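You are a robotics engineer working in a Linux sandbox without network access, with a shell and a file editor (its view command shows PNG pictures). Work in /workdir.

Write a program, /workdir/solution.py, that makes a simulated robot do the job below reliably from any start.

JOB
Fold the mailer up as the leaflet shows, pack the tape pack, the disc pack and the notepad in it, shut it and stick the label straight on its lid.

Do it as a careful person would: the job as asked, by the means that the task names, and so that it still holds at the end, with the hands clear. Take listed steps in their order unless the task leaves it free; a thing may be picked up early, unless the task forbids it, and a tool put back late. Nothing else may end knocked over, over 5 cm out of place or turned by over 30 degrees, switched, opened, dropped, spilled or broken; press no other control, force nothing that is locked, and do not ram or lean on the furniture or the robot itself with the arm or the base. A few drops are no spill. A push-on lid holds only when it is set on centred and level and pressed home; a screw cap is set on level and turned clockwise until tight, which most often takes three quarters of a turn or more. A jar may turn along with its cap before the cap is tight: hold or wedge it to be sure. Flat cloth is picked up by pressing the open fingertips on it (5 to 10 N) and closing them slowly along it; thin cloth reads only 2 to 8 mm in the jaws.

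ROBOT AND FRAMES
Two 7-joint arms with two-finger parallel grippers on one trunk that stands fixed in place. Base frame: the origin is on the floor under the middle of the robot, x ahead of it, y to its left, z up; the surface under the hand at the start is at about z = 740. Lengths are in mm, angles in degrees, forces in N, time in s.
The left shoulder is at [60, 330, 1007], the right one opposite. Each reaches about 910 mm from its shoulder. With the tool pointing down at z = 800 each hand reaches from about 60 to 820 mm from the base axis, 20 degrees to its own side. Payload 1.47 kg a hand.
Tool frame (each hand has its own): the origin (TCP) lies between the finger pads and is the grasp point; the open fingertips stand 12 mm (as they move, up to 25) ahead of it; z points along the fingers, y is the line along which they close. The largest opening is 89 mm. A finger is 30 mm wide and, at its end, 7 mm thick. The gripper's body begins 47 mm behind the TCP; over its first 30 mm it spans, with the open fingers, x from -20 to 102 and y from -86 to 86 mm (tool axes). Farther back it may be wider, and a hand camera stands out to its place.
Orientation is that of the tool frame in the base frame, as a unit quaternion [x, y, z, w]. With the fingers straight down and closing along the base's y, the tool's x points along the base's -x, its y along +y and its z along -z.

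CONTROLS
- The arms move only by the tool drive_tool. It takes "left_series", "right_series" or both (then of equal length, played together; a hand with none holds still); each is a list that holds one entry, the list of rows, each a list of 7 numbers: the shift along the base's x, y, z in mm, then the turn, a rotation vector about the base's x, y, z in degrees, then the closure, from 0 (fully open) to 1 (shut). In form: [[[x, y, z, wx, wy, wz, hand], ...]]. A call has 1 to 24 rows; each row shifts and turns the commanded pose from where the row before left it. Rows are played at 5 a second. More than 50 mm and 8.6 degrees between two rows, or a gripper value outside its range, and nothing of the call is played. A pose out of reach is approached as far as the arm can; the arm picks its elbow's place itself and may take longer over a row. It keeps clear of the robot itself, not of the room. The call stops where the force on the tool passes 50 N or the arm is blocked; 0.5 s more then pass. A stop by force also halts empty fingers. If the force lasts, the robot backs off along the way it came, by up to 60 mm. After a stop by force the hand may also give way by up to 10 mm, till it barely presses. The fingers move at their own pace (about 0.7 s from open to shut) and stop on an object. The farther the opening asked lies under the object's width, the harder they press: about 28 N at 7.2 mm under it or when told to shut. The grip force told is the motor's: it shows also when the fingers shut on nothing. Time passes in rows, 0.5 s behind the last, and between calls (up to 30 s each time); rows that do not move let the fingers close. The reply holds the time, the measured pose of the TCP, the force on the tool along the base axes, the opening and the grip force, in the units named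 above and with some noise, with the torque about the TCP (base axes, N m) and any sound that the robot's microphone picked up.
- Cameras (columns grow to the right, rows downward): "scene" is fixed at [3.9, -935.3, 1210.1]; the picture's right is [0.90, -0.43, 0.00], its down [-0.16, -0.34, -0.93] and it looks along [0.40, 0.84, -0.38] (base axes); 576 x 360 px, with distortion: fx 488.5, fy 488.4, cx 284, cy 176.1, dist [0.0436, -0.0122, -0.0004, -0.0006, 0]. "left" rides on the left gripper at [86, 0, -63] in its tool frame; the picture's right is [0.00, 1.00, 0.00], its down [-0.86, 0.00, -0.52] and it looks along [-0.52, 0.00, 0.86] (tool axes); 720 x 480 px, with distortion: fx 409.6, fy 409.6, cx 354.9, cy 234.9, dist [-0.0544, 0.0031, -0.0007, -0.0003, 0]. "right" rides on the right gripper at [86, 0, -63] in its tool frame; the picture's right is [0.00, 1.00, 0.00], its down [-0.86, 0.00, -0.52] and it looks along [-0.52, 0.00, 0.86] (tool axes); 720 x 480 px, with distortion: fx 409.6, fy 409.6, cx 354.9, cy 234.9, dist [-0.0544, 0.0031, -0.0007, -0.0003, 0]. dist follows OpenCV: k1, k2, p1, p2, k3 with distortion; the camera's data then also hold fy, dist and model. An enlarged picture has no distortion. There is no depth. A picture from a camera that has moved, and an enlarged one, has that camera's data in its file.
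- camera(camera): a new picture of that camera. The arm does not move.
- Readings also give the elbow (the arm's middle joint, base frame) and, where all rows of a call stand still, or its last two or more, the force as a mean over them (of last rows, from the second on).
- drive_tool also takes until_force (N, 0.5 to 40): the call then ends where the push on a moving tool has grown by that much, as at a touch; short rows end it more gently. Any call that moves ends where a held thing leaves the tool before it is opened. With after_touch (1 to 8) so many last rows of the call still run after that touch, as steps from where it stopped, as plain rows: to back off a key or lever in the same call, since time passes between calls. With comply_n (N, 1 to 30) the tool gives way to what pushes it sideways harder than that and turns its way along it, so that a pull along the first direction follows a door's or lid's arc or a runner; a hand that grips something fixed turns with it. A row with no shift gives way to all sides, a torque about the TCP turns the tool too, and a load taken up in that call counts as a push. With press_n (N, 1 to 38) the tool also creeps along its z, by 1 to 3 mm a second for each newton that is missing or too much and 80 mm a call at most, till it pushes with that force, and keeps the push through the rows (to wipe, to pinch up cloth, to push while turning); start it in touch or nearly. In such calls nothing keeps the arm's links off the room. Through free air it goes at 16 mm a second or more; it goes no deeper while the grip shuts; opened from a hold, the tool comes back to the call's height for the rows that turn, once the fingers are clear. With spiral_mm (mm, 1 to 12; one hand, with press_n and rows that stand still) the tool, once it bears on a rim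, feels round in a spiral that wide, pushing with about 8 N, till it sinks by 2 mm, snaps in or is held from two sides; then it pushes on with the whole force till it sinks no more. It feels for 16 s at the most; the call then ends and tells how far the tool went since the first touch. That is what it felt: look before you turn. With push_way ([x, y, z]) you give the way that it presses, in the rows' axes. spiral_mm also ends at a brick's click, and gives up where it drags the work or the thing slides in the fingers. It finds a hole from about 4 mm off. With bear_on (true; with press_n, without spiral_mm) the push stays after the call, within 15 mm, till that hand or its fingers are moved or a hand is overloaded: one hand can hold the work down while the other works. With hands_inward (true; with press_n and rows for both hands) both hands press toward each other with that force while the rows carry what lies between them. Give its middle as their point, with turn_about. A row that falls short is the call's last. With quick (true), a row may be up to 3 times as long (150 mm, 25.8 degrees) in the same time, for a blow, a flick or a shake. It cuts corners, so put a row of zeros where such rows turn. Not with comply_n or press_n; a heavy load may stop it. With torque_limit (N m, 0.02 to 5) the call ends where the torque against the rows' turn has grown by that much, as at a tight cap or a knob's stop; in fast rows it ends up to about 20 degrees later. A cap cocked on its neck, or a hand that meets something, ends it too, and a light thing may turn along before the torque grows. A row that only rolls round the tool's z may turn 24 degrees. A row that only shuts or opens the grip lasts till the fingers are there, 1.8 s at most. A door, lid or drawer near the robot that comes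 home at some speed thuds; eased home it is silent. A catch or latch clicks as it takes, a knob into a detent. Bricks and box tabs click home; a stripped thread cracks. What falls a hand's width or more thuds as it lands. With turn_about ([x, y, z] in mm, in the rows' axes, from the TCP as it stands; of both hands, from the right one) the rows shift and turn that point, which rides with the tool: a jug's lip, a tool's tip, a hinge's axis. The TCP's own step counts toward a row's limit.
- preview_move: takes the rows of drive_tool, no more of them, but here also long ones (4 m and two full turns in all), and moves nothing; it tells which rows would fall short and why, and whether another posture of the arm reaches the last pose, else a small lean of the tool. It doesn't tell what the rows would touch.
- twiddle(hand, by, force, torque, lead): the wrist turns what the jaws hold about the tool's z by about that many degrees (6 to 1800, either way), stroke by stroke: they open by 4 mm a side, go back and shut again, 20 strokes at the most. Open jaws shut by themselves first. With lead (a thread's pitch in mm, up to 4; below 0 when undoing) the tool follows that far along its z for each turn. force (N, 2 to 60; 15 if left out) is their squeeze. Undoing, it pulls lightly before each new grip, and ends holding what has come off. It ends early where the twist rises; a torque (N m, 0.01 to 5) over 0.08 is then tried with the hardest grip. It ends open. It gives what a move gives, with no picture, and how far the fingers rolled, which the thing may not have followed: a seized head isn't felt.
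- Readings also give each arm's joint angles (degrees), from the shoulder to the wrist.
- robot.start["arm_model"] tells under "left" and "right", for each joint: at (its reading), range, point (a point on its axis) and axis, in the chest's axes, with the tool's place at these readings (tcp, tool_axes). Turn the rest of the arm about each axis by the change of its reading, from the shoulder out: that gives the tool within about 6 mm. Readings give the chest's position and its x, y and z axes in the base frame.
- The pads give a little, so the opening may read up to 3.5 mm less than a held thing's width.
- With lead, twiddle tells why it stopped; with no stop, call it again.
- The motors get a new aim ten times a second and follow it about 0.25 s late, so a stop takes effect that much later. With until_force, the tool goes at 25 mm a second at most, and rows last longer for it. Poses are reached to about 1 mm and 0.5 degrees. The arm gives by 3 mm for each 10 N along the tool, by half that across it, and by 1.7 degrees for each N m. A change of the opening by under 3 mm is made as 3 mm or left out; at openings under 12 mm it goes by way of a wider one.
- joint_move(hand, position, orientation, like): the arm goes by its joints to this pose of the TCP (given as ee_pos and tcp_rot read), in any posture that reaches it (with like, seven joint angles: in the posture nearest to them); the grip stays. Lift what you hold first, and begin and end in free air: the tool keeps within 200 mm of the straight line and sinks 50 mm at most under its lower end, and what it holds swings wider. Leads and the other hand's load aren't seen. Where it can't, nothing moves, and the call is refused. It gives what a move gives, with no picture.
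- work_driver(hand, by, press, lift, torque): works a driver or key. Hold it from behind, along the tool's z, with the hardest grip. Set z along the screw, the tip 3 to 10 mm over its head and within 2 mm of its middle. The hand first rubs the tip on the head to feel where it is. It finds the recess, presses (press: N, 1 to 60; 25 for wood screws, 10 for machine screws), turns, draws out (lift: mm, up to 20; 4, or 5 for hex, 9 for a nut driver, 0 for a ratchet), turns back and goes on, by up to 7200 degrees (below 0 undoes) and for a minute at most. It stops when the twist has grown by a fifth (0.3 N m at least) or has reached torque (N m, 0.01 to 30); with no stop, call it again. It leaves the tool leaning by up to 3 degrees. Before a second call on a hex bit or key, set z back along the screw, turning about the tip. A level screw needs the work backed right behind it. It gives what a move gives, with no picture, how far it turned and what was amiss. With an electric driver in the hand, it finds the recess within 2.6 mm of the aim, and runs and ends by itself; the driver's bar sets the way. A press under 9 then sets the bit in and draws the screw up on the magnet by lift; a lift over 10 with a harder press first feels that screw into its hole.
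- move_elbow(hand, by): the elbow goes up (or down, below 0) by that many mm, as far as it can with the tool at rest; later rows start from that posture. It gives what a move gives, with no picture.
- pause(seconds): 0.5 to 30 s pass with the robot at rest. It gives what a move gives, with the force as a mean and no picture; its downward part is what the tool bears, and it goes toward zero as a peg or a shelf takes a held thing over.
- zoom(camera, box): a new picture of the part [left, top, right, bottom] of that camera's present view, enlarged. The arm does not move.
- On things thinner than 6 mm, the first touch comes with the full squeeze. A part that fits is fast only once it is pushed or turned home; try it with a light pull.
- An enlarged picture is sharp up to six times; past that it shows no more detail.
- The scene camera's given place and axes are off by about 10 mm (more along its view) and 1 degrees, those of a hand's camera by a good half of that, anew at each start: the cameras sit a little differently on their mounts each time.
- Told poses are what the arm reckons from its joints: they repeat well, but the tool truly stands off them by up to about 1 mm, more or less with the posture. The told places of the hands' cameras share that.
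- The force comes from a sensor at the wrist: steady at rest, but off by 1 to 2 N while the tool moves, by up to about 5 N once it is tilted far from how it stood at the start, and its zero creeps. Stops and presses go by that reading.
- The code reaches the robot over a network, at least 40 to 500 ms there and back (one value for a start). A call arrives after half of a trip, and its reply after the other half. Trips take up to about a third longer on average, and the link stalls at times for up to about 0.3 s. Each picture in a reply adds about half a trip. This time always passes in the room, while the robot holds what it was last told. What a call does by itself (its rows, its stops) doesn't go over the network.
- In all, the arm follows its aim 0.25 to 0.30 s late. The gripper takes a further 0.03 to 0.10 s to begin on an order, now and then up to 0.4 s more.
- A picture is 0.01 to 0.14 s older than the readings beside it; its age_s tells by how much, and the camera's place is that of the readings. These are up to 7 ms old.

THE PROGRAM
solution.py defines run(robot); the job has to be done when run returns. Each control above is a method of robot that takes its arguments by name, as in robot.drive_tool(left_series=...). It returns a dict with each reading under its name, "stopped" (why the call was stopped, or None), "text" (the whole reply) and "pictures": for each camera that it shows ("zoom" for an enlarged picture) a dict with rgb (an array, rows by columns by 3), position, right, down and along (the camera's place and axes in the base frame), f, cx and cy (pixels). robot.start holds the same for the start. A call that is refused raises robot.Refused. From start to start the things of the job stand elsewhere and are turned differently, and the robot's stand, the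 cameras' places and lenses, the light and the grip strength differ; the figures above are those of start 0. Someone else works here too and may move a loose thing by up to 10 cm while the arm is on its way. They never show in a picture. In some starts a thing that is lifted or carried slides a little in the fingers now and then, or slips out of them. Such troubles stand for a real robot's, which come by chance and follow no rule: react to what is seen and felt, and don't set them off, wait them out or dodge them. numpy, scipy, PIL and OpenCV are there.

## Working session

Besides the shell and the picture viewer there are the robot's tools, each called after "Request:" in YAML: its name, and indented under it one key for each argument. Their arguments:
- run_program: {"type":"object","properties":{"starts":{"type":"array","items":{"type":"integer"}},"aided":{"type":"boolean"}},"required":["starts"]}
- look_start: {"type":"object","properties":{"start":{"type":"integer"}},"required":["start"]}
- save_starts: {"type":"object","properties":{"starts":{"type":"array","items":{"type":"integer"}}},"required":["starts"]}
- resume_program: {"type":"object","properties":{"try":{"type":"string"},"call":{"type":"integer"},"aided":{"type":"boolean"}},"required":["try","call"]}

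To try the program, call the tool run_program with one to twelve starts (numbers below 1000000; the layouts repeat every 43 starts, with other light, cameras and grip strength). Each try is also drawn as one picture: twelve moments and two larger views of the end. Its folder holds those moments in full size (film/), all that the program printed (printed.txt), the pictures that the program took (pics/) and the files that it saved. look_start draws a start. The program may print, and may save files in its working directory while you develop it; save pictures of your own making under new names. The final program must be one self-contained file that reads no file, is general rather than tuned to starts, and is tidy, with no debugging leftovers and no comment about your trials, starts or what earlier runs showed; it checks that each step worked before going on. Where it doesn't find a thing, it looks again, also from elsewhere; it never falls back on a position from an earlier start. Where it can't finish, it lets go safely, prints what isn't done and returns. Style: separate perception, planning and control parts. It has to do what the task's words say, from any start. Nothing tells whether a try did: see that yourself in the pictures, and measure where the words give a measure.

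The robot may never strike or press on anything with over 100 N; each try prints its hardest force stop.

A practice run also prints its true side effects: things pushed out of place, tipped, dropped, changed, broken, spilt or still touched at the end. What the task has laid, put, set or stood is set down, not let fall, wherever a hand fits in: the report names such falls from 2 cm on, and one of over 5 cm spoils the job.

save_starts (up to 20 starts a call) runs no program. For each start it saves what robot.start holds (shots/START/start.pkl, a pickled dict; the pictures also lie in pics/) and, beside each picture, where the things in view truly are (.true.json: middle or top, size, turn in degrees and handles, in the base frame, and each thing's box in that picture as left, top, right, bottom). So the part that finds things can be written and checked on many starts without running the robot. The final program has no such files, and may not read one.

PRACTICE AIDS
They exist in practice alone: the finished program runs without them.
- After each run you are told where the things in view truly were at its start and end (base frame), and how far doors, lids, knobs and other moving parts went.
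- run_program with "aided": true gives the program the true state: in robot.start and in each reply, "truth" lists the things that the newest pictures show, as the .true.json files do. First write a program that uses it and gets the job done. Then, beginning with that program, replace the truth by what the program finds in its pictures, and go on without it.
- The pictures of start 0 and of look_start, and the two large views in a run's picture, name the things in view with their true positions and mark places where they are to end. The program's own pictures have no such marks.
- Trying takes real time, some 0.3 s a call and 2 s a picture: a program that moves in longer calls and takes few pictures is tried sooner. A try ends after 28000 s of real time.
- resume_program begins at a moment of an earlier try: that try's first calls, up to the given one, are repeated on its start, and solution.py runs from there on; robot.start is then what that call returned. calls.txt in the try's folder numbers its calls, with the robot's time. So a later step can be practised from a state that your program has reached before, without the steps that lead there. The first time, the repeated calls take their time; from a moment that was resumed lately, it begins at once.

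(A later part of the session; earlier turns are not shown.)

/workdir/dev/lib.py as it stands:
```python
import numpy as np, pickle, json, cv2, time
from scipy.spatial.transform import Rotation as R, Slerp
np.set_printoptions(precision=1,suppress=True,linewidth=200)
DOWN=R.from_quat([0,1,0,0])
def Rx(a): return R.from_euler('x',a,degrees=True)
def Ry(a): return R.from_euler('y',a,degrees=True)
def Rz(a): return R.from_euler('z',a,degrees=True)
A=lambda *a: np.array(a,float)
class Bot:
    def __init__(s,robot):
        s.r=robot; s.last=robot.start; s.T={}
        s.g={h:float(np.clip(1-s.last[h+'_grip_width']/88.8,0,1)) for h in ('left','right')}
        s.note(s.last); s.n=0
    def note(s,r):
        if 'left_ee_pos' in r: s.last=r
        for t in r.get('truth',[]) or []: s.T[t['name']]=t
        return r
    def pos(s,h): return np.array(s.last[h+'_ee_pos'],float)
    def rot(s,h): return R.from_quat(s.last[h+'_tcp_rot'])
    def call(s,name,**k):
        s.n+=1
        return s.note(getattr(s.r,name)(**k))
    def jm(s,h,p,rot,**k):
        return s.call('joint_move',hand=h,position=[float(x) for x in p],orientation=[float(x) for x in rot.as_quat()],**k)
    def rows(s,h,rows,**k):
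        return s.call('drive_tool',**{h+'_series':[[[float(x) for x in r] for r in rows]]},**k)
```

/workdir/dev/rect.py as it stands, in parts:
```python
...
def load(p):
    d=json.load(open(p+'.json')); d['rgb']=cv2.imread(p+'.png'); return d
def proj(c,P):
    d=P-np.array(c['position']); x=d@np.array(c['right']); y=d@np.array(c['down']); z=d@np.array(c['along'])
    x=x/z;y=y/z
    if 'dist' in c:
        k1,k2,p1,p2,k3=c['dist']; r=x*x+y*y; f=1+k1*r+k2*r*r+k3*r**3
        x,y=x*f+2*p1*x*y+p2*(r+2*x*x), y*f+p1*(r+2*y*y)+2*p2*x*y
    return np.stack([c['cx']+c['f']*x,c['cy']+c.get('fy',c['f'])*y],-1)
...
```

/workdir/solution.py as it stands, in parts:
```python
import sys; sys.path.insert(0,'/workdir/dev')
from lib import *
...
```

```bash
cd /workdir; d=$(ls -d runs/* | tail -1); cat $d/printed.txt; ls $d/pics | wc -l; tail -3 $d/calls.txt
```

```text
1.6983692646026611 dict_keys(['stopped', 'text', 'time', 'left_ee_pos', 'left_tcp_rot', 'left_wrist_force', 'left_torque', 'left_grip_width', 'left_grasp_force', 'left_joint angles', 'left_elbow', 'right_ee_pos', 'right_tcp_rot', 'right_wrist_force', 'right_torque', 'right_grip_width', 'right_grasp_force', 'right_joint angles', 'right_elbow', "left joints allow a turn about the tool's z of", 'chest position', 'chest axes', 'truth', 'pictures']) dict_keys([])
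time: 1.7
left_ee_pos: [433.1, 213.5, 1031.4]
left_tcp_rot: [-0.001, 1.0, -0.001, 0.0]
left_wrist_force: [0.5, -0.2, 0.1]
left_torque: [0.03, 0.08, 0.0]
left_grip_width: 88.8
left_grasp_force: 0.0
left_joint angles: [36.9, -17.9, -17.1, 123.7, -5.4, 73.5, -157.8]
left_elbow: [35.1, 368.0, 1301.1]
right_ee_pos: [446.3, -122.0, 1045.7]
right_tcp_rot: [-0.001, 1.0, 0.0, 0.0]
right_wrist_force: [0.1, -0.2, 0.0]
right_torque: [0.03, 0.01, 0.0]
right_grip_width: 88.8
right_grasp_force: 0.0
right_joint angles: [42.9, -8.1, -13.5, 112.6, -2.0, 75.3, -150.1]
right_elbow: [75.1, -332.9, 1304.2]
left joints allow a turn about the tool's z of: [20.0, -360.0]
chest position: [0.1, 0.0, 1007.0]
chest axes: [[1.0, 0.0, 0.0], [0.0, 1.0, 0.0], [0.0, 0.0, 1.0]]
['mailer', 'tape pack', 'mailer inside', 'disc pack', 'notepad', 'label', 'goods board', 'mailer back wall', 'mailer left inner wall', 'mailer left back ear', 'mailer lid', 'mailer left front ear', 'mailer left wall top', 'mailer right back ear', 'mailer left outer wall', 'mailer right outer wall']
0 88.8 [450.0, 249.8, 1000.2]
0.5 44.8 [450.0, 249.8, 1000.2]
1 0.0 [450.0, 249.8, 1000.2]
0 88.8 [449.7, 249.9, 999.6]
0.5 44.0 [449.7, 249.9, 999.6]
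1 0.0 [449.7, 249.9, 999.6]
3.0120437145233154 1 0.0 [620.2, 180.0, 764.7] [0.2, -0.2, 0.4] stopped in row 9 (left hand): the force on the tool changed by as much as was asked; the commanded pose now lies on the row's line, as far along as the tool got
[620.2, 179.9, 764.7] [0.0, -0.2, 0.2]
[620.3, 179.9, 764.7] [-0.5, 0.2, 2.2]
[620.3, 179.9, 764.6] [-1.5, 0.5, 4.6]
[620.0, 180.3, 782.6] [0.6, 0.1, -0.2]
1.8353819847106934 0.9 8.4 [619.9, 179.3, 765.5] [0.0, -0.1, 0.1] stopped in row 8 (left hand): the force on the tool changed by as much as was asked; the commanded pose now lies on the row's line, as far along as the tool got
[619.9, 179.7, 765.4] [0.0, 0.1, 0.3]
[620.0, 179.6, 765.3] [-0.6, 0.3, 2.3]
[620.0, 179.6, 765.3] [-1.8, 0.7, 4.7]
[619.9, 180.1, 782.9] [0.3, 0.0, 0.0]
2.4637765884399414 0.75 22.0 [620.1, 180.1, 765.5] [0.0, -0.3, 0.8] stopped in row 9 (left hand): the force on the tool changed by as much as was asked; the commanded pose now lies on the row's line, as far along as the tool got
[620.2, 180.0, 765.5] [0.2, -0.2, 0.6]
[620.2, 180.0, 765.4] [-0.3, -0.3, 2.6]
[620.2, 179.9, 765.4] [-1.4, 0.2, 4.8]
[620.0, 180.2, 782.8] [0.2, -0.1, 0.2]
2.755354642868042 0.5 44.0 [620.1, 180.3, 764.1] [0.4, 0.0, 0.7] stopped in row 10 (left hand): the force on the tool changed by as much as was asked; the commanded pose now lies on the row's line, as far along as the tool got
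[620.1, 180.3, 764.1] [0.4, -0.1, 0.4]
[620.2, 180.2, 764.1] [0.1, 0.1, 2.3]
[620.2, 180.1, 764.0] [-1.1, 0.4, 4.7]
[619.7, 180.7, 781.6] [0.2, -0.1, 0.2]
3.3749911785125732 0.25 67.2 [619.8, 180.1, 759.8] [-0.1, -0.1, 0.7] stopped in row 13 (left hand): the force on the tool changed by as much as was asked; the commanded pose now lies on the row's line, as far along as the tool got
[619.8, 180.0, 759.8] [0.1, 0.0, 0.7]
[619.9, 179.9, 759.7] [-0.4, -0.1, 2.3]
[619.9, 179.9, 759.6] [-1.7, 0.3, 4.7]
[619.8, 180.8, 777.4] [0.3, 0.1, 0.1]
4.600415945053101 0 88.8 [620.3, 180.2, 752.5] [0.3, 0.0, 0.3] stopped in row 17 (left hand): the force on the tool changed by as much as was asked; the commanded pose now lies on the row's line, as far along as the tool got
[620.3, 180.2, 752.6] [0.2, 0.0, 0.2]
[620.4, 180.1, 752.4] [-0.3, 0.2, 2.1]
[620.4, 180.1, 752.4] [-1.4, 0.7, 4.4]
[619.2, 179.5, 770.3] [0.2, 0.0, -0.1]
30
64 88.8 s drive_tool
65 89.7 s drive_tool
66 90.8 s drive_tool
```

```bash
cd /workdir; python3 -c "import mujoco; print(mujoco.__version__)"; cat > dev/grip.py <<'EOF'
import sys; sys.path.insert(0,'/workdir/dev')
from lib import *
from rect import proj
outs=[]
for tag in ['g0_0','g0_1','g90_0','g90_0.5','g90_1']:
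    z,last=pickle.load(open(f'runs/005_start0/{tag}.pkl','rb'))
    c=z['pictures']['right']
    z2,last=pickle.load(open(f'runs/005_start0/{tag}z.pkl','rb'))
    p=A(*last['left_ee_pos']); k=2.2
    X,Z=np.meshgrid(np.arange(-125,125,1/k),np.arange(230,-40,-1/k))
    P=p+X[...,None]*A(1,0,0)+Z[...,None]*A(0,0,1)
    uv=proj(c,P).astype(np.float32); out=cv2.remap(c['rgb'],uv[...,0],uv[...,1],cv2.INTER_CUBIC)
    c=z2['pictures']['zoom']; uv=proj(c,P).astype(np.float32); im=cv2.remap(c['rgb'],uv[...,0],uv[...,1],cv2.INTER_CUBIC)
    m=(uv[...,0]>1)&(uv[...,0]<c['rgb'].shape[1]-2)&(uv[...,1]>1)&(uv[...,1]<c['rgb'].shape[0]-2); out[m]=im[m]
    out=np.ascontiguousarray((255*(out[...,::-1]/255.)**0.6).astype(np.uint8))
    for v in range(-120,125,20):
        cv2.line(out,(int((v+125)*k),0),(int((v+125)*k),2000),(255,255,0),1); cv2.putText(out,str(v),(int((v+125)*k)+2,15),0,.35,(0,0,255))
    for v in range(-20,230,20):
        cv2.line(out,(0,int((230-v)*k)),(2000,int((230-v)*k)),(255,255,0),1); cv2.putText(out,str(v),(2,int((230-v)*k)-2),0,.4,(0,0,255))
    outs.append(out)
outs.append(outs[0]*0)
cv2.imwrite('v/grip.png',np.vstack([np.hstack(outs[:3]),np.hstack(outs[3:])]))
EOF
python3 dev/grip.py
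```

```text
3.10.0
```

View /workdir/v/grip.png

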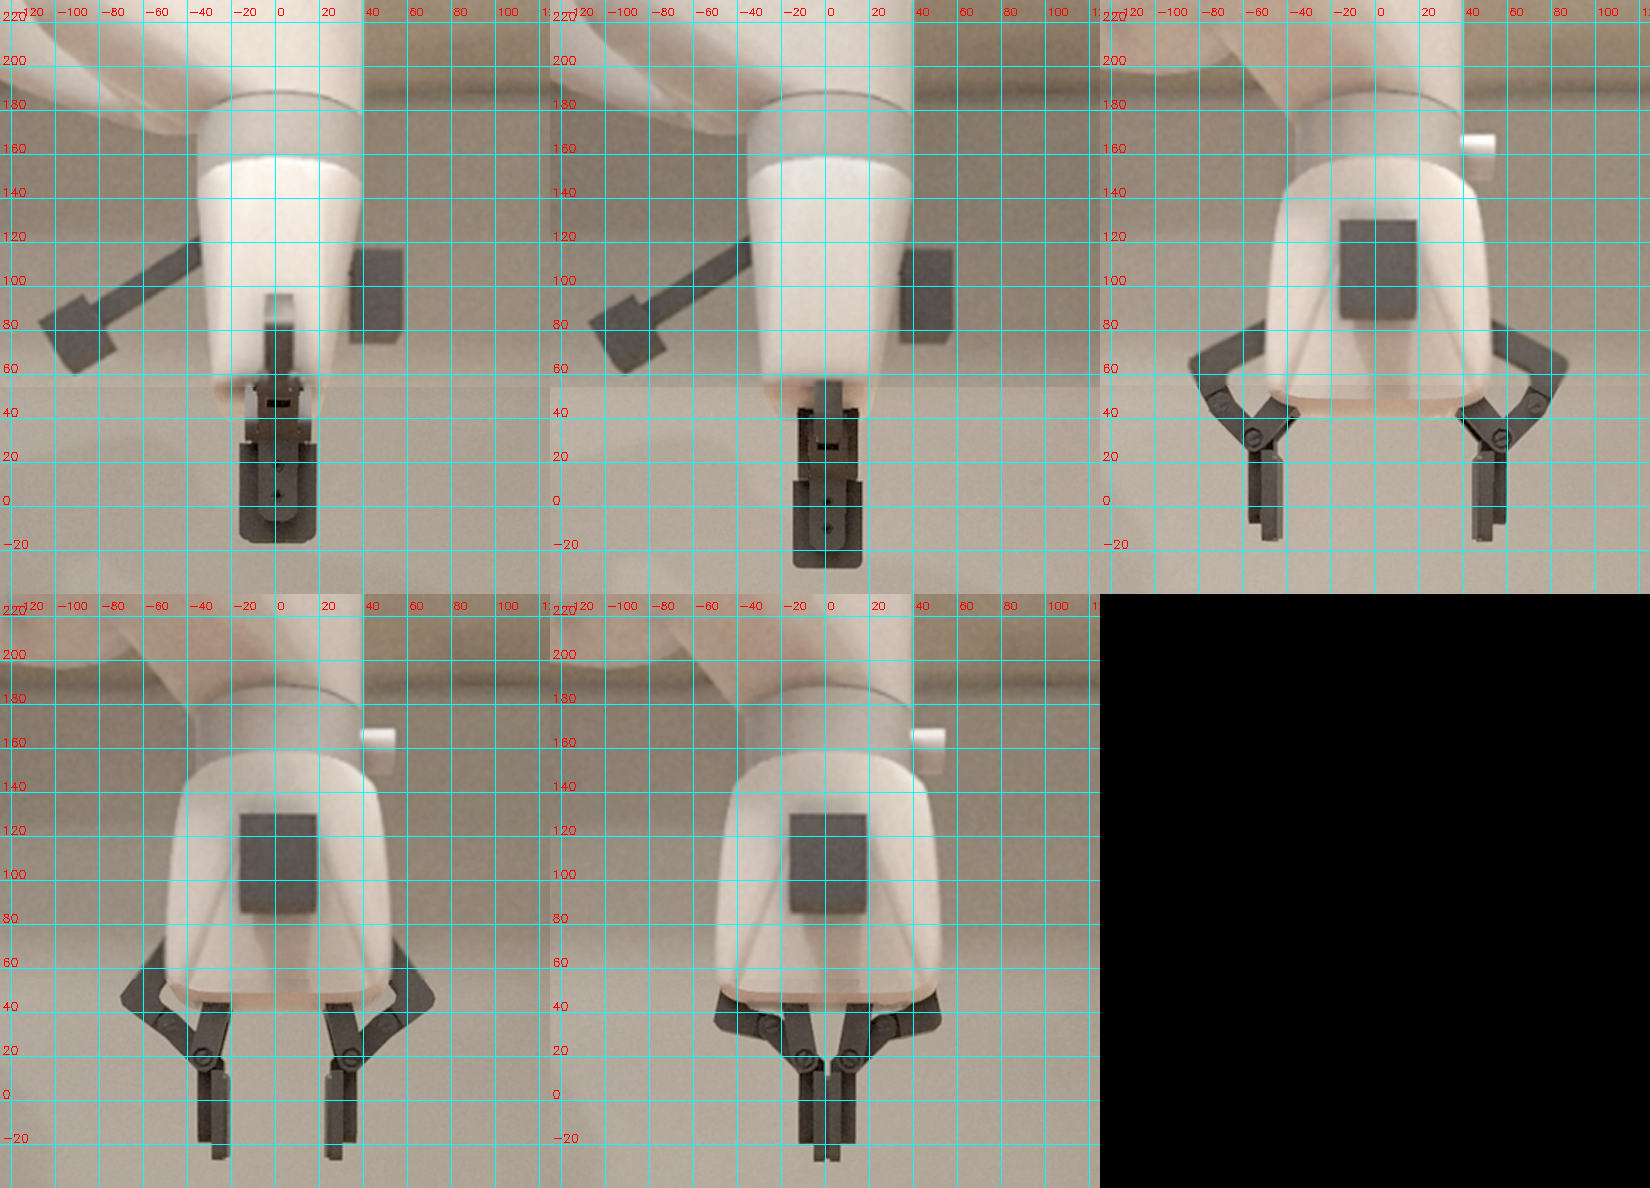

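```bash
cd /workdir; cat >> dev/lib.py <<'EOF'

TIP=24.7
H=('left','right')
def tool(yaw=180,lean=0,toward=0):
    """fingers down; tool x at heading yaw+180; the wrist leans by lean toward heading toward"""
    ax=A(-np.sin(np.radians(toward)),np.cos(np.radians(toward)),0)
    return R.from_rotvec(ax*np.radians(lean))*Rz(yaw)*DOWN
class Bot2(Bot):
    def __init__(s,robot):
        super().__init__(robot)
        s.cp={h:s.pos(h) for h in H}; s.cr={h:s.rot(h) for h in H}
        s.mo=A(0,0,740); s.mr=Rz(0)
    def setframe(s):
        T=s.T; m=T['mailer']
        s.mo=A(m['centre'][0],m['centre'][1],740); s.mr=Rz(m['yaw']+90)
    def W(s,p): return s.mo+s.mr.apply(np.array(p,float))
    def L(s,p): return s.mr.inv().apply(np.array(p,float)-s.mo)
    def tip(s,h): return s.L(s.pos(h)+s.rot(h).apply([0,0,TIP]))
    def ctip(s,h): return s.L(s.cp[h]+s.cr[h].apply([0,0,TIP]))
    def crot(s,h): return s.mr.inv()*s.cr[h]
    def F(s,h): return s.mr.inv().apply(s.last[h+'_wrist_force'])
    def sync(s,h): s.cp[h]=s.pos(h); s.cr[h]=s.rot(h)
    def jmove(s,h,tip,rot,**k):
        r=s.mr*rot; p=s.W(tip)-r.apply([0,0,TIP])
        s.jm(h,p,r,**k); s.cp[h]=p; s.cr[h]=r
    def go(s,speed=150,wspeed=40,**k):
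        """left=/right= lists of (tip,rot,closure) in the mailer frame, played together"""
        paths={h:k.pop(h) for h in H if h in k}
        n=max(len(p) for p in paths.values())
        rows={h:[] for h in paths}
        cur={h:(s.ctip(h),s.crot(h),s.g[h]) for h in paths}
        cp=dict(s.cp); cr=dict(s.cr)
        for i in range(n):
            tg={};m=1
            for h,p in paths.items():
                w=p[min(i,len(p)-1)]
                if not isinstance(w,tuple): w=(w,)
                w=list(w)+[None]*(3-len(w))
                w=[cur[h][j] if w[j] is None else w[j] for j in range(3)]; w[0]=np.array(w[0],float)
                tg[h]=w
                d=np.linalg.norm(w[0]-cur[h][0]); a=np.degrees((w[1]*cur[h][1].inv()).magnitude())
                m=max(m,int(np.ceil(d/(speed*.2)-1e-6)),int(np.ceil(a/(wspeed*.2)-1e-6)))
            for h in paths:
                p0,r0,g0=cur[h]; p1,r1,g1=tg[h]; rv=(r1*r0.inv()).as_rotvec()
                for j in range(1,m+1):
                    t=j/m; r=s.mr*R.from_rotvec(rv*t)*r0; p=s.W(p0+(p1-p0)*t)-r.apply([0,0,TIP])
                    rows[h].append(list(p-cp[h])+list((r*cr[h].inv()).as_rotvec(degrees=True))+[g0+(g1-g0)*t])
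                    cp[h]=p;cr[h]=r
                cur[h]=tg[h]
        N=len(next(iter(rows.values())))
        for i in range(0,N,24):
            r=s.call('drive_tool',**{h+'_series':[[[float(x) for x in q] for q in rows[h][i:i+24]]] for h in rows},**k)
            for h in rows:
                for q in rows[h][i:i+24]:
                    s.cp[h]=s.cp[h]+q[:3]; s.cr[h]=R.from_rotvec(q[3:6],degrees=True)*s.cr[h]; s.g[h]=float(np.clip(q[6],0,1))
            if r['stopped']:
                if 'until_force' not in k or 'as much as was asked' not in r['stopped']: print('STOP',r['stopped'])
                for h in rows: s.sync(h)
                return r
            extra=[l for l in r['text'].split('\n') if not l.startswith(('time','left_','right_','chest','left joints','right joints'))]
            if extra: print('   >>',extra)
        return r
    def grip(s,h,g):
        s.g[h]=g; return s.rows(h,[[0,0,0,0,0,0,g]])
    def touch(s,h,d,f=2,speed=10):
        return s.go(speed=speed,until_force=f,**{h:[s.ctip(h)+np.array(d,float)]})
    def rel(s,h,d,**k): return s.go(**{h:[s.ctip(h)+np.array(d,float)]},**k)
    def ang(s,cam=None):
        if cam: s.call('camera',camera=cam)
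        now={t['name'] for t in s.last.get('truth',[])}
        o=' '.join(''.join(w[0] for w in n.split()[1:]).upper()+('' if n in now else '?')+'=%.0f'%t['now'] for n,t in sorted(s.T.items()) if 'now' in t and abs(t['now'])>.5)
        m=s.T['mailer']
        return o+f" M={s.L(m['centre'])} yaw {m['yaw']} tilt {m['tilt']}"
    def st(s,tag='',cam=None):
        a=s.ang(cam)
        print(f"[{s.n}] {tag} L{s.tip('left')} F{s.F('left')} R{s.tip('right')} F{s.F('right')} | {a}")
EOF
cat > solution.py <<'EOF'
import sys; sys.path.insert(0,'/workdir/dev')
from lib import *
def run(robot):
    b=Bot2(robot); b.setframe()
    b.grip('left',1); b.grip('right',1)
    b.jmove('left',[0,70,100],tool(90+180,25,90))
    b.jmove('right',[-143,-50,100],tool(90,0,0))
    print(b.last['left_joint angles'],b.last['right_joint angles'])
    b.go(left=[[0,70,18]],right=[[-143,-50,8]])
    b.touch('left',[0,0,-20]); b.rel('left',[0,0,-4]); b.st('hold')
    b.touch('right',[0,0,-12]); z=b.tip('right')[2]; b.st('table')
    b.rel('right',[0,0,.4])
    b.touch('right',[8,0,0],2); b.st('edge','scene')
    x=b.tip('right')[0]
    b.rel('right',[1,0,0]); b.st('edge')
    p0=b.ctip('right'); r=73
    for a in (3,6,10,15,20,30):
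        t=np.radians(a)
        b.go(speed=30,right=[p0+[r*(1-np.cos(t)),0,r*np.sin(t)]]); b.st(f'a{a}')
    b.st('','scene')
    b.call('zoom',camera='scene',box=[150,100,420,300])
    b.rel('right',[-20,0,0]); b.st('released','scene')
EOF
```

```text
(no output)
```

Request:
run_program:
  starts: [5]
  aided: true

```text
start 5: the program ran to its end; ended at 29 s after 22 calls; force stops 0; side effects: none; picture: runs/006_start5/film.png
truly, at the start (base frame, mm): mailer middle [486.0, -121.0, 741.0], turned -93.0 degrees; tape pack middle [420.0, 291.0, 756.0], turned -91.0 degrees; mailer inside top [490.0, -121.0, 743.0], turned -93.0 degrees; disc pack middle [520.0, 284.0, 756.0], turned -98.0 degrees; notepad middle [620.0, 277.0, 756.0], turned -89.0 degrees; label middle [393.0, -451.0, 815.0], turned -116.0 degrees; mailer right front ear middle [382.0, -243.0, 741.0], turned to -0.0 degrees (shut 90.0, open 0.0); mailer front wall middle [388.0, -115.0, 741.0], turned to 0.0 degrees (shut 90.0, open 0.0); mailer right outer wall middle [477.0, -261.0, 741.0], turned to 0.0 degrees (shut 90.0, open 0.0); mailer right wall top middle [475.0, -300.0, 741.0], turned to 0.0 degrees (shut 90.0, open 0.0); mailer right inner wall middle [473.0, -340.0, 741.0], turned to 0.0 degrees (shut 90.0, open 0.0); mailer right back ear middle [575.0, -254.0, 741.0], turned to 0.0 degrees (shut 90.0, open 0.0); mailer back wall middle [584.0, -127.0, 741.0], turned to -0.0 degrees (shut 90.0, open 0.0); mailer left front ear middle [397.0, 12.0, 741.0], turned to -0.0 degrees (shut 90.0, open 0.0); goods board middle [520.0, 284.0, 744.0], turned -94.0 degrees; mailer left inner wall middle [498.0, 98.0, 741.0], turned to 0.0 degrees (shut 90.0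, open 0.0)
truly, at the end (base frame, mm): mailer middle [488.0, -121.0, 742.0], turned -93.0 degrees; tape pack middle [420.0, 291.0, 756.0], turned -91.0 degrees; mailer inside top [492.0, -121.0, 743.0], turned -93.0 degrees; disc pack middle [520.0, 284.0, 756.0], turned -98.0 degrees; notepad middle [620.0, 277.0, 756.0], turned -89.0 degrees; label middle [393.0, -451.0, 815.0], turned -116.0 degrees; mailer left outer wall middle [496.0, 19.0, 742.0], turned to 0.0 degrees (shut 90.0, open 0.0); mailer front wall middle [391.0, -116.0, 742.0], turned to 0.0 degrees (shut 90.0, open 0.0); mailer left wall top middle [498.0, 58.0, 742.0], turned to -0.0 degrees (shut 90.0, open 0.0); mailer left front ear middle [398.0, 11.0, 742.0], turned to 0.0 degrees (shut 90.0, open 0.0); mailer left back ear middle [591.0, 1.0, 742.0], turned to 0.0 degrees (shut 90.0, open 0.0); mailer right front ear middle [385.0, -244.0, 742.0], turned to 0.0 degrees (shut 90.0, open 0.0); mailer back wall middle [586.0, -126.0, 741.0], turned to -0.0 degrees (shut 90.0, open 0.0); mailer left inner wall middle [500.0, 98.0, 742.0], turned to -0.0 degrees (shut 90.0, open 0.0); mailer right outer wall middle [481.0, -261.0, 742.0], turned to 0.0 degrees (shut 90.0, open 0.0); mailer left lid wing middle [689.0, -12.0, 742.0], turned to 0.0 degrees (shut 90.0, open 0.0)
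truly, parts that move: mailer right front ear turns from 90 (shut) to 0 (open) degrees: -0 at the start, -0 to -0 on the way, 0 at the end; mailer front wall turns from 90 (shut) to 0 (open) degrees: 0 at the start, 0 to 0 on the way, 0 at the end; mailer right outer wall turns from 90 (shut) to 0 (open) degrees: 0 at the start, 0 to 0 on the way, 0 at the end; mailer right wall top turns from 90 (shut) to 0 (open) degrees: 0 at the start, 0 to 0 on the way, -0 at the end; mailer right inner wall turns from 90 (shut) to 0 (open) degrees: 0 at the start, 0 to 0 on the way, 0 at the end; mailer right back ear turns from 90 (shut) to 0 (open) degrees: 0 at the start, 0 to 0 on the way, 0 at the end; mailer back wall turns from 90 (shut) to 0 (open) degrees: -0 at the start, -0 to -0 on the way, -0 at the end; mailer left front ear turns from 90 (shut) to 0 (open) degrees: -0 at the start, -0 to -0 on the way, 0 at the end
[58.5, 20.7, -25.3, 114.5, 47.2, 42.3, 87.8] [-46.4, -63.7, 70.8, 149.0, 60.6, 76.8, 76.8]
[7] hold L[ 0.8 69.8  8.6] F[-2.4  2.   6.9] R[-143.   -49.7    8.4] F[-0.1  0.1  0.5] |  M=[0. 0. 1.] yaw -93.0 tilt 0
[8] table L[ 0.6 70.   8.8] F[0.1 0.4 0.6] R[-143.   -49.8   -0.5] F[-0.1  0.1  1.1] |  M=[0. 0. 1.] yaw -93.0 tilt 0
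[11] edge L[ 0.6 70.   8.9] F[-0.1  0.4  0.1] R[-141.3  -50.    -0.3] F[0.2 0.3 0.8] |  M=[2.  0.1 2. ] yaw -93.0 tilt 0
[12] edge L[ 0.8 70.   8.9] F[0.1 0.4 0.1] R[-140.   -50.    -0.4] F[-0.1  0.5  0.5] |  M=[2.  0.1 2. ] yaw -93.0 tilt 0
[13] a3 L[ 0.9 70.   8.9] F[-0.   0.3  0.1] R[-140.2  -49.8    3.5] F[0.2 0.4 0.5] |  M=[2.  0.1 2. ] yaw -93.0 tilt 0
[14] a6 L[ 0.8 70.   8.9] F[-0.   0.5  0.3] R[-140.2  -50.     7.2] F[0.2 0.6 0.5] |  M=[2.  0.1 2. ] yaw -93.0 tilt 0
[15] a10 L[ 0.7 70.   8.9] F[-0.   0.3  0.2] R[-139.1  -49.8   12.7] F[0.2 0.2 0.5] |  M=[2.  0.1 2. ] yaw -93.0 tilt 0
[16] a15 L[ 0.7 70.   8.9] F[0.2 0.6 0.2] R[-137.7  -50.    18.1] F[0.2 0.4 0.3] |  M=[2.  0.1 2. ] yaw -93.0 tilt 0
[17] a20 L[ 0.8 70.   8.9] F[0.1 0.3 0.1] R[-135.5  -50.    25.3] F[-0.1  0.5  0.4] |  M=[2.  0.1 2. ] yaw -93.0 tilt 0
[18] a30 L[ 0.7 70.   8.9] F[0.2 0.4 0.1] R[-130.   -49.9   36.3] F[-0.2  0.4  0.4] |  M=[2.  0.1 2. ] yaw -93.0 tilt 0
[19]  L[ 0.7 70.   8.9] F[0.2 0.4 0.1] R[-130.   -49.9   36.3] F[-0.2  0.4  0.4] |  M=[2.  0.1 2. ] yaw -93.0 tilt 0
[22] released L[ 1.1 69.8  8.8] F[ 0.1  0.6 -0.1] R[-150.5  -50.1   36.1] F[0.2 0.8 0.5] |  M=[2.  0.1 2. ] yaw -93.0 tilt 0
```

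```bash
cd /workdir; cat >> dev/lib.py <<'EOF'
    def bear(s,h,f=8,way=(0,0,-1),n=4):
        w=s.mr.apply(np.array(way,float))
        r=s.rows(h,[[0,0,0,0,0,0,s.g[h]]]*n,press_n=f,push_way=[float(x) for x in w],bear_on=True)
        s.say(r); s.sync(h); return r
    def say(s,r):
        extra=[l for l in r['text'].split('\n') if not l.startswith(('time','left_','right_','chest','left joints','right joints'))]
        if extra: print('   >>',extra)
EOF
cat > solution.py <<'EOF'
import sys; sys.path.insert(0,'/workdir/dev')
from lib import *
def run(robot):
    b=Bot2(robot); b.setframe()
    b.grip('left',1); b.grip('right',1)
    b.jmove('left',[0,70,100],tool(90+180,25,90))
    b.jmove('right',[-146,-50,100],tool(90,0,0))
    b.go(left=[[0,70,14]],right=[[-146,-50,8]])
    b.touch('right',[0,0,-12]); z=b.tip('right')[2]; b.st('table')
    b.rel('right',[0,0,.7])
    b.touch('left',[0,0,-20]); b.bear('left',12); b.st('hold','scene')
    b.touch('right',[10,0,0],2); b.st('edge','scene')
    x=b.tip('right')[0]
    b.rel('right',[1,0,0]); b.st('edge')
    p0=b.ctip('right'); r=73
    for a in (3,6,10,15,20,30):
        t=np.radians(a)
        b.go(speed=30,right=[p0+[r*(1-np.cos(t)),0,r*np.sin(t)]]); b.st(f'a{a}')
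    b.st('','scene')
    b.call('zoom',camera='scene',box=[150,100,420,300])
    b.rel('right',[-20,0,0]); b.st('released','scene')
EOF
```

```text
(no output)
```

Request:
run_program:
  starts: [5]
  aided: true

```text
start 5: the program ran to its end; ended at 29 s after 23 calls; force stops 0; side effects: parcel is still touched; picture: runs/007_start5/film.png
truly, at the start (base frame, mm): mailer middle [486.0, -121.0, 741.0], turned -93.0 degrees; tape pack middle [420.0, 291.0, 756.0], turned -91.0 degrees; mailer inside top [490.0, -121.0, 743.0], turned -93.0 degrees; disc pack middle [520.0, 284.0, 756.0], turned -98.0 degrees; notepad middle [620.0, 277.0, 756.0], turned -89.0 degrees; label middle [393.0, -451.0, 815.0], turned -116.0 degrees; mailer right front ear middle [382.0, -243.0, 741.0], turned to -0.0 degrees (shut 90.0, open 0.0); mailer front wall middle [388.0, -115.0, 741.0], turned to 0.0 degrees (shut 90.0, open 0.0); mailer right outer wall middle [477.0, -261.0, 741.0], turned to 0.0 degrees (shut 90.0, open 0.0); mailer right wall top middle [475.0, -300.0, 741.0], turned to 0.0 degrees (shut 90.0, open 0.0); mailer right inner wall middle [473.0, -340.0, 741.0], turned to 0.0 degrees (shut 90.0, open 0.0); mailer right back ear middle [575.0, -254.0, 741.0], turned to 0.0 degrees (shut 90.0, open 0.0); mailer back wall middle [584.0, -127.0, 741.0], turned to -0.0 degrees (shut 90.0, open 0.0); mailer left front ear middle [397.0, 12.0, 741.0], turned to -0.0 degrees (shut 90.0, open 0.0); goods board middle [520.0, 284.0, 744.0], turned -94.0 degrees; mailer left inner wall middle [498.0, 98.0, 741.0], turned to 0.0 degrees (shut 90.0, open 0.0)
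truly, at the end (base frame, mm): mailer middle [487.0, -122.0, 741.0], turned -93.0 degrees; tape pack middle [420.0, 291.0, 756.0], turned -91.0 degrees; mailer inside top [491.0, -122.0, 743.0], turned -93.0 degrees; disc pack middle [520.0, 284.0, 756.0], turned -98.0 degrees; notepad middle [620.0, 277.0, 756.0], turned -89.0 degrees; label middle [393.0, -451.0, 815.0], turned -116.0 degrees; mailer left outer wall middle [495.0, 18.0, 742.0], turned to 0.0 degrees (shut 90.0, open 0.0); mailer front wall middle [389.0, -116.0, 742.0], turned to 0.0 degrees (shut 90.0, open 0.0); mailer left wall top middle [497.0, 58.0, 742.0], turned to -0.0 degrees (shut 90.0, open 0.0); mailer left back ear middle [591.0, 0.0, 742.0], turned to 0.0 degrees (shut 90.0, open 0.0); mailer right front ear middle [383.0, -243.0, 742.0], turned to 0.0 degrees (shut 90.0, open 0.0); mailer left front ear middle [398.0, 11.0, 742.0], turned to 0.0 degrees (shut 90.0, open 0.0); mailer back wall middle [585.0, -127.0, 741.0], turned to 0.0 degrees (shut 90.0, open 0.0); mailer left inner wall middle [500.0, 97.0, 742.0], turned to -0.0 degrees (shut 90.0, open 0.0); mailer right outer wall middle [478.0, -261.0, 742.0], turned to 0.0 degrees (shut 90.0, open 0.0); mailer left lid wing middle [688.0, -14.0, 742.0], turned to 0.0 degrees (shut 90.0, open 0.0)
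truly, parts that move: mailer right front ear turns from 90 (shut) to 0 (open) degrees: -0 at the start, -0 to -0 on the way, 0 at the end; mailer front wall turns from 90 (shut) to 0 (open) degrees: 0 at the start, 0 to 0 on the way, 0 at the end; mailer right outer wall turns from 90 (shut) to 0 (open) degrees: 0 at the start, 0 to 0 on the way, 0 at the end; mailer right wall top turns from 90 (shut) to 0 (open) degrees: 0 at the start, 0 to 0 on the way, -0 at the end; mailer right inner wall turns from 90 (shut) to 0 (open) degrees: 0 at the start, 0 to 0 on the way, 0 at the end; mailer right back ear turns from 90 (shut) to 0 (open) degrees: 0 at the start, 0 to 0 on the way, 0 at the end; mailer back wall turns from 90 (shut) to 0 (open) degrees: -0 at the start, -0 to -0 on the way, 0 at the end; mailer left front ear turns from 90 (shut) to 0 (open) degrees: -0 at the start, -0 to -0 on the way, 0 at the end
[6] table L[-0.1 70.1 14.3] F[0.3 0.5 0.1] R[-145.6  -50.5   -0.4] F[0.1 0.1 0.5] |  M=[0. 0. 1.] yaw -93.0 tilt 0
[10] hold L[ 0.7 70.   8.2] F[-4.   3.6 12.3] R[-146.1  -49.7    0.7] F[-0.   0.3  0.6] |  M=[ 0.1 -1.   1. ] yaw -93.0 tilt 0
[12] edge L[ 0.8 69.9  8.2] F[-3.8  3.4 12.1] R[-139.3  -49.4    1.6] F[ 1.2 -0.3  3.1] |  M=[ 1.1 -0.9  1. ] yaw -93.0 tilt 0
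[13] edge L[ 0.8 69.9  8.2] F[-3.7  3.5 12.1] R[-139.4  -49.4    1.4] F[0.7 0.2 3.3] |  M=[ 1.1 -0.9  1. ] yaw -93.0 tilt 0
[14] a3 L[ 0.9 69.9  8.2] F[-3.5  3.4 12.1] R[-140.2  -49.3    4.6] F[0.1 0.4 0.5] |  M=[ 1.1 -0.9  1. ] yaw -93.0 tilt 0
[15] a6 L[ 0.9 69.9  8.2] F[-3.7  3.5 12.5] R[-139.3  -49.4    8.5] F[-0.   0.6  0.3] |  M=[ 1.1 -0.9  1. ] yaw -93.0 tilt 0
[16] a10 L[ 0.9 69.9  8.2] F[-3.7  3.6 12.1] R[-138.6  -49.5   12.8] F[-0.2  0.3  0.2] |  M=[ 1.1 -0.9  1. ] yaw -93.0 tilt 0
[17] a15 L[ 0.9 69.9  8.2] F[-3.7  3.6 12.1] R[-136.7  -49.8   19.2] F[-0.1  0.5  0.6] |  M=[ 1.1 -0.9  1. ] yaw -93.0 tilt 0
[18] a20 L[ 0.9 69.9  8.2] F[-3.7  3.4 12.1] R[-134.9  -49.6   25.8] F[0.1 0.1 0.3] |  M=[ 1.1 -0.9  1. ] yaw -93.0 tilt 0
[19] a30 L[ 0.9 69.9  8.2] F[-3.5  3.4 12.1] R[-129.8  -49.8   36.6] F[-0.2  0.5  0.1] |  M=[ 1.1 -0.9  1. ] yaw -93.0 tilt 0
[20]  L[ 0.9 69.9  8.2] F[-3.5  3.4 12.1] R[-129.8  -49.8   36.6] F[-0.2  0.5  0.1] |  M=[ 1.1 -0.9  1. ] yaw -93.0 tilt 0
[23] released L[ 0.9 69.8  8.2] F[-3.5  3.1 11.7] R[-149.4  -49.7   36.6] F[-0.1  0.5  0.6] |  M=[ 1.1 -0.9  1. ] yaw -93.0 tilt 0
```

```bash
cd /workdir; cat > solution.py <<'EOF'
import sys; sys.path.insert(0,'/workdir/dev')
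from lib import *
def run(robot):
    b=Bot2(robot); b.mo=A(486,-122,740); b.mr=Rz(-3); b.g={'left':1,'right':1}
    def pr(tag=''): print(tag,np.round(b.tip('right'),2),b.F('right'),np.round(b.ctip('right'),2))
    for x in (-144,-142,-141,-140,-139,-138,-136,-125):
        b.go(right=[b.ctip('right')*[1,1,0]+[0,0,5],[x,-50,5]],speed=40)
        b.touch('right',[0,0,-8],2,speed=5); b.rel('right',[0,0,-1]); pr(x)
    b.go(right=[[-125,-50,8],[-145,-50,8],[-145,-50,3]],speed=40)
    b.touch('right',[0,0,-8],2,speed=5); b.rel('right',[0,0,-1]); pr('down')
    for i in range(10):
        b.rel('right',[1,0,0]); pr()
    b.st('','scene')
    b.call('zoom',camera='scene',box=[190,180,300,260])
EOF

```

```text
(no output)
```

Request:
resume_program:
  try: "runs/007_start5"
  call: 10
  aided: true

```text
start 5: the program ran to its end; ended at 61 s after 39 calls; force stops 0; side effects: parcel is still touched; parcel front is still touched; picture: runs/008_start5/film.png
truly, at the start (base frame, mm): mailer middle [486.0, -121.0, 741.0], turned -93.0 degrees; tape pack middle [420.0, 291.0, 756.0], turned -91.0 degrees; mailer inside top [490.0, -121.0, 743.0], turned -93.0 degrees; disc pack middle [520.0, 284.0, 756.0], turned -98.0 degrees; notepad middle [620.0, 277.0, 756.0], turned -89.0 degrees; label middle [393.0, -451.0, 815.0], turned -116.0 degrees; mailer right front ear middle [382.0, -243.0, 741.0], turned to -0.0 degrees (shut 90.0, open 0.0); mailer front wall middle [388.0, -115.0, 741.0], turned to 0.0 degrees (shut 90.0, open 0.0); mailer right outer wall middle [477.0, -261.0, 741.0], turned to 0.0 degrees (shut 90.0, open 0.0); mailer right wall top middle [475.0, -300.0, 741.0], turned to 0.0 degrees (shut 90.0, open 0.0);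 mailer right inner wall middle [473.0, -340.0, 741.0], turned to 0.0 degrees (shut 90.0, open 0.0); mailer right back ear middle [575.0, -254.0, 741.0], turned to 0.0 degrees (shut 90.0, open 0.0); mailer back wall middle [584.0, -127.0, 741.0], turned to -0.0 degrees (shut 90.0, open 0.0); mailer left front ear middle [397.0, 12.0, 741.0], turned to -0.0 degrees (shut 90.0, open 0.0); goods board middle [520.0, 284.0, 744.0], turned -94.0 degrees; mailer left inner wall middle [498.0, 98.0, 741.0], turned to 0.0 degrees (shut 90.0, open 0.0)
truly, at the end (base frame, mm): mailer middle [489.0, -122.0, 741.0], turned -93.0 degrees; tape pack middle [420.0, 291.0, 756.0], turned -91.0 degrees; mailer inside top [493.0, -122.0, 743.0], turned -93.0 degrees; disc pack middle [520.0, 284.0, 756.0], turned -98.0 degrees; notepad middle [620.0, 277.0, 756.0], turned -89.0 degrees; label middle [393.0, -451.0, 815.0], turned -116.0 degrees; mailer left outer wall middle [495.0, 18.0, 742.0], turned to 0.0 degrees (shut 90.0, open 0.0); mailer front wall middle [391.0, -118.0, 741.0], turned to -0.0 degrees (shut 90.0, open 0.0); mailer right front ear middle [387.0, -245.0, 742.0], turned to 0.0 degrees (shut 90.0, open 0.0); mailer left wall top middle [497.0, 58.0, 742.0], turned to -0.0 degrees (shut 90.0, open 0.0); mailer left back ear middle [591.0, 1.0, 742.0], turned to 0.0 degrees (shut 90.0, open 0.0); mailer left front ear middle [398.0, 10.0, 742.0], turned to 0.0 degrees (shut 90.0, open 0.0); mailer back wall middle [587.0, -126.0, 741.0], turned to -0.0 degrees (shut 90.0, open 0.0); mailer left inner wall middle [499.0, 97.0, 742.0], turned to -0.0 degrees (shut 90.0, open 0.0); mailer right outer wall middle [483.0, -262.0, 742.0], turned to 0.0 degrees (shut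 90.0, open 0.0); mailer right wall top middle [481.0, -302.0, 742.0], turned to 0.0 degrees (shut 90.0, open 0.0)
truly, parts that move: mailer right front ear turns from 90 (shut) to 0 (open) degrees: -0 at the start, -0 to -0 on the way, 0 at the end; mailer front wall turns from 90 (shut) to 0 (open) degrees: 0 at the start, 0 to 0 on the way, -0 at the end; mailer right outer wall turns from 90 (shut) to 0 (open) degrees: 0 at the start, 0 to 0 on the way, 0 at the end; mailer right wall top turns from 90 (shut) to 0 (open) degrees: 0 at the start, 0 to 0 on the way, 0 at the end; mailer right inner wall turns from 90 (shut) to 0 (open) degrees: 0 at the start, 0 to 0 on the way, 0 at the end; mailer right back ear turns from 90 (shut) to 0 (open) degrees: 0 at the start, 0 to 0 on the way, 0 at the end; mailer back wall turns from 90 (shut) to 0 (open) degrees: -0 at the start, -0 to -0 on the way, -0 at the end; mailer left front ear turns from 90 (shut) to 0 (open) degrees: -0 at the start, -0 to -0 on the way, 0 at the end
-144 [-144.2  -49.6   -0.5] [0.5 0.7 3. ] [-144.3  -49.7   -1.5]
-142 [-141.6  -50.4   -0.4] [0.4 0.  3.1] [-141.7  -50.4   -1.4]
-141 [-140.9  -49.9   -0.2] [-0.9  0.4  2.9] [-141.4  -49.9   -1.2]
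-140 [-139.2  -49.8    2.2] [0.6 0.4 2.2] [-139.3  -50.     1.4]
-139 [-138.8  -50.2    2.2] [-0.4  0.2  2.7] [-139.6  -49.8    1.3]
-138 [-138.   -50.2    2.5] [0.3 0.1 2.4] [-138.   -50.2    1.7]
-136 [-135.3  -50.4    2.5] [-0.3 -0.   2.6] [-136.   -49.9    1.7]
-125 [-124.7  -50.3    2.5] [-0.3  0.4  3. ] [-124.7  -50.3    1.6]
down [-145.3  -49.9   -0.4] [-0.   0.6  3. ] [-145.3  -49.9   -1.4]
 [-145.1  -49.9   -0.4] [-1.9  0.4  4.1] [-144.3  -49.9   -1.4]
 [-143.7  -49.9   -0.5] [-1.9 -0.3  4. ] [-143.3  -49.9   -1.4]
 [-142.   -50.6   -0.5] [-2.   1.1  3.9] [-142.3  -49.9   -1.4]
 [-141.6  -50.6   -0.5] [-2.4  0.8  4.6] [-141.3  -49.9   -1.4]
 [-140.5  -50.5   -0.5] [-2.8  0.6  4.4] [-140.3  -49.9   -1.4]
 [-140.   -50.6   -0.3] [-4.1  0.7  4.9] [-139.3  -49.9   -1.4]
 [-139.5  -50.8   -0.3] [-4.3  0.7  5.1] [-138.3  -49.9   -1.4]
 [-138.3  -51.1   -0.5] [-4.8  0.   5.9] [-137.3  -49.9   -1.4]
 [-138.3  -51.2   -0.5] [-5.   0.   5.6] [-136.3  -49.9   -1.4]
 [-137.5  -51.4   -0.4] [-6.  -0.7  6.3] [-135.3  -49.9   -1.4]
[38]  L[ 2.2 70.4  8.4] F[-1.2  2.  11.4] R[-137.5  -51.4   -0.4] F[-6.  -0.7  6.3] |  M=[3.  0.2 1. ] yaw -93.0 tilt 0
```

```bash
cd /workdir; python3 - <<'EOF'
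s=open('dev/lib.py').read()
s=s.replace("s.mo=A(0,0,740); s.mr=Rz(0)","s.mo=A(0,0,740); s.mr=Rz(0); s.ref={h:A(0,0,TIP) for h in H}")
s=s.replace("s.rot(h).apply([0,0,TIP])","s.rot(h).apply(s.ref[h])").replace("s.cr[h].apply([0,0,TIP])","s.cr[h].apply(s.ref[h])").replace("r.apply([0,0,TIP])","r.apply(s.ref[h])")
s=s.replace("H=('left','right')","H=('left','right')\ndef tipz(w): return float(np.interp(w,[0,8.4,22,33,44,56,67.2,78,88.8],[24.7,25.5,25.5,25.1,24.1,22.3,19.8,16.6,12.5]))\ndef clo(w): return 1-w/88.8")
open('dev/lib.py','w').write(s)
EOF
cat > solution.py <<'EOF'
import sys; sys.path.insert(0,'/workdir/dev')
from lib import *
def run(robot):
    b=Bot2(robot); b.setframe()
    b.ref['left']=A(0,0,12.5)
    b.jmove('left',[0,70,100],tool(270,25,90))
    rot=tool(90,4,180)
    sy=np.sign(rot.apply([0,1,0])[0]); b.ref['right']=A(0,-sy*44.4,12.5)
    b.jmove('right',[-140,-30,100],rot)
    b.go(left=[[0,70,14]],right=[[-140,-30,8]])
    b.touch('right',[0,0,-12]); z=b.tip('right')[2]; b.st('table')
    b.touch('left',[0,0,-20]); b.bear('left',12); b.st('hold','scene')
    b.touch('right',[10,0,0],2); b.st('edge')
    b.rel('right',[1,0,0]); b.st('edge')
    p0=b.ctip('right'); r=73
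    for a in (3,6,10,15,20,30,45,60):
        t=np.radians(a)
        b.go(speed=30,right=[p0+[r*(1-np.cos(t)),0,r*np.sin(t)]]); b.st(f'a{a}')
    b.st('','scene')
    b.call('zoom',camera='scene',box=[150,100,420,300])
    b.rel('right',[-40,0,0]); b.st('released','scene')
EOF
```

```text
(no output)
```

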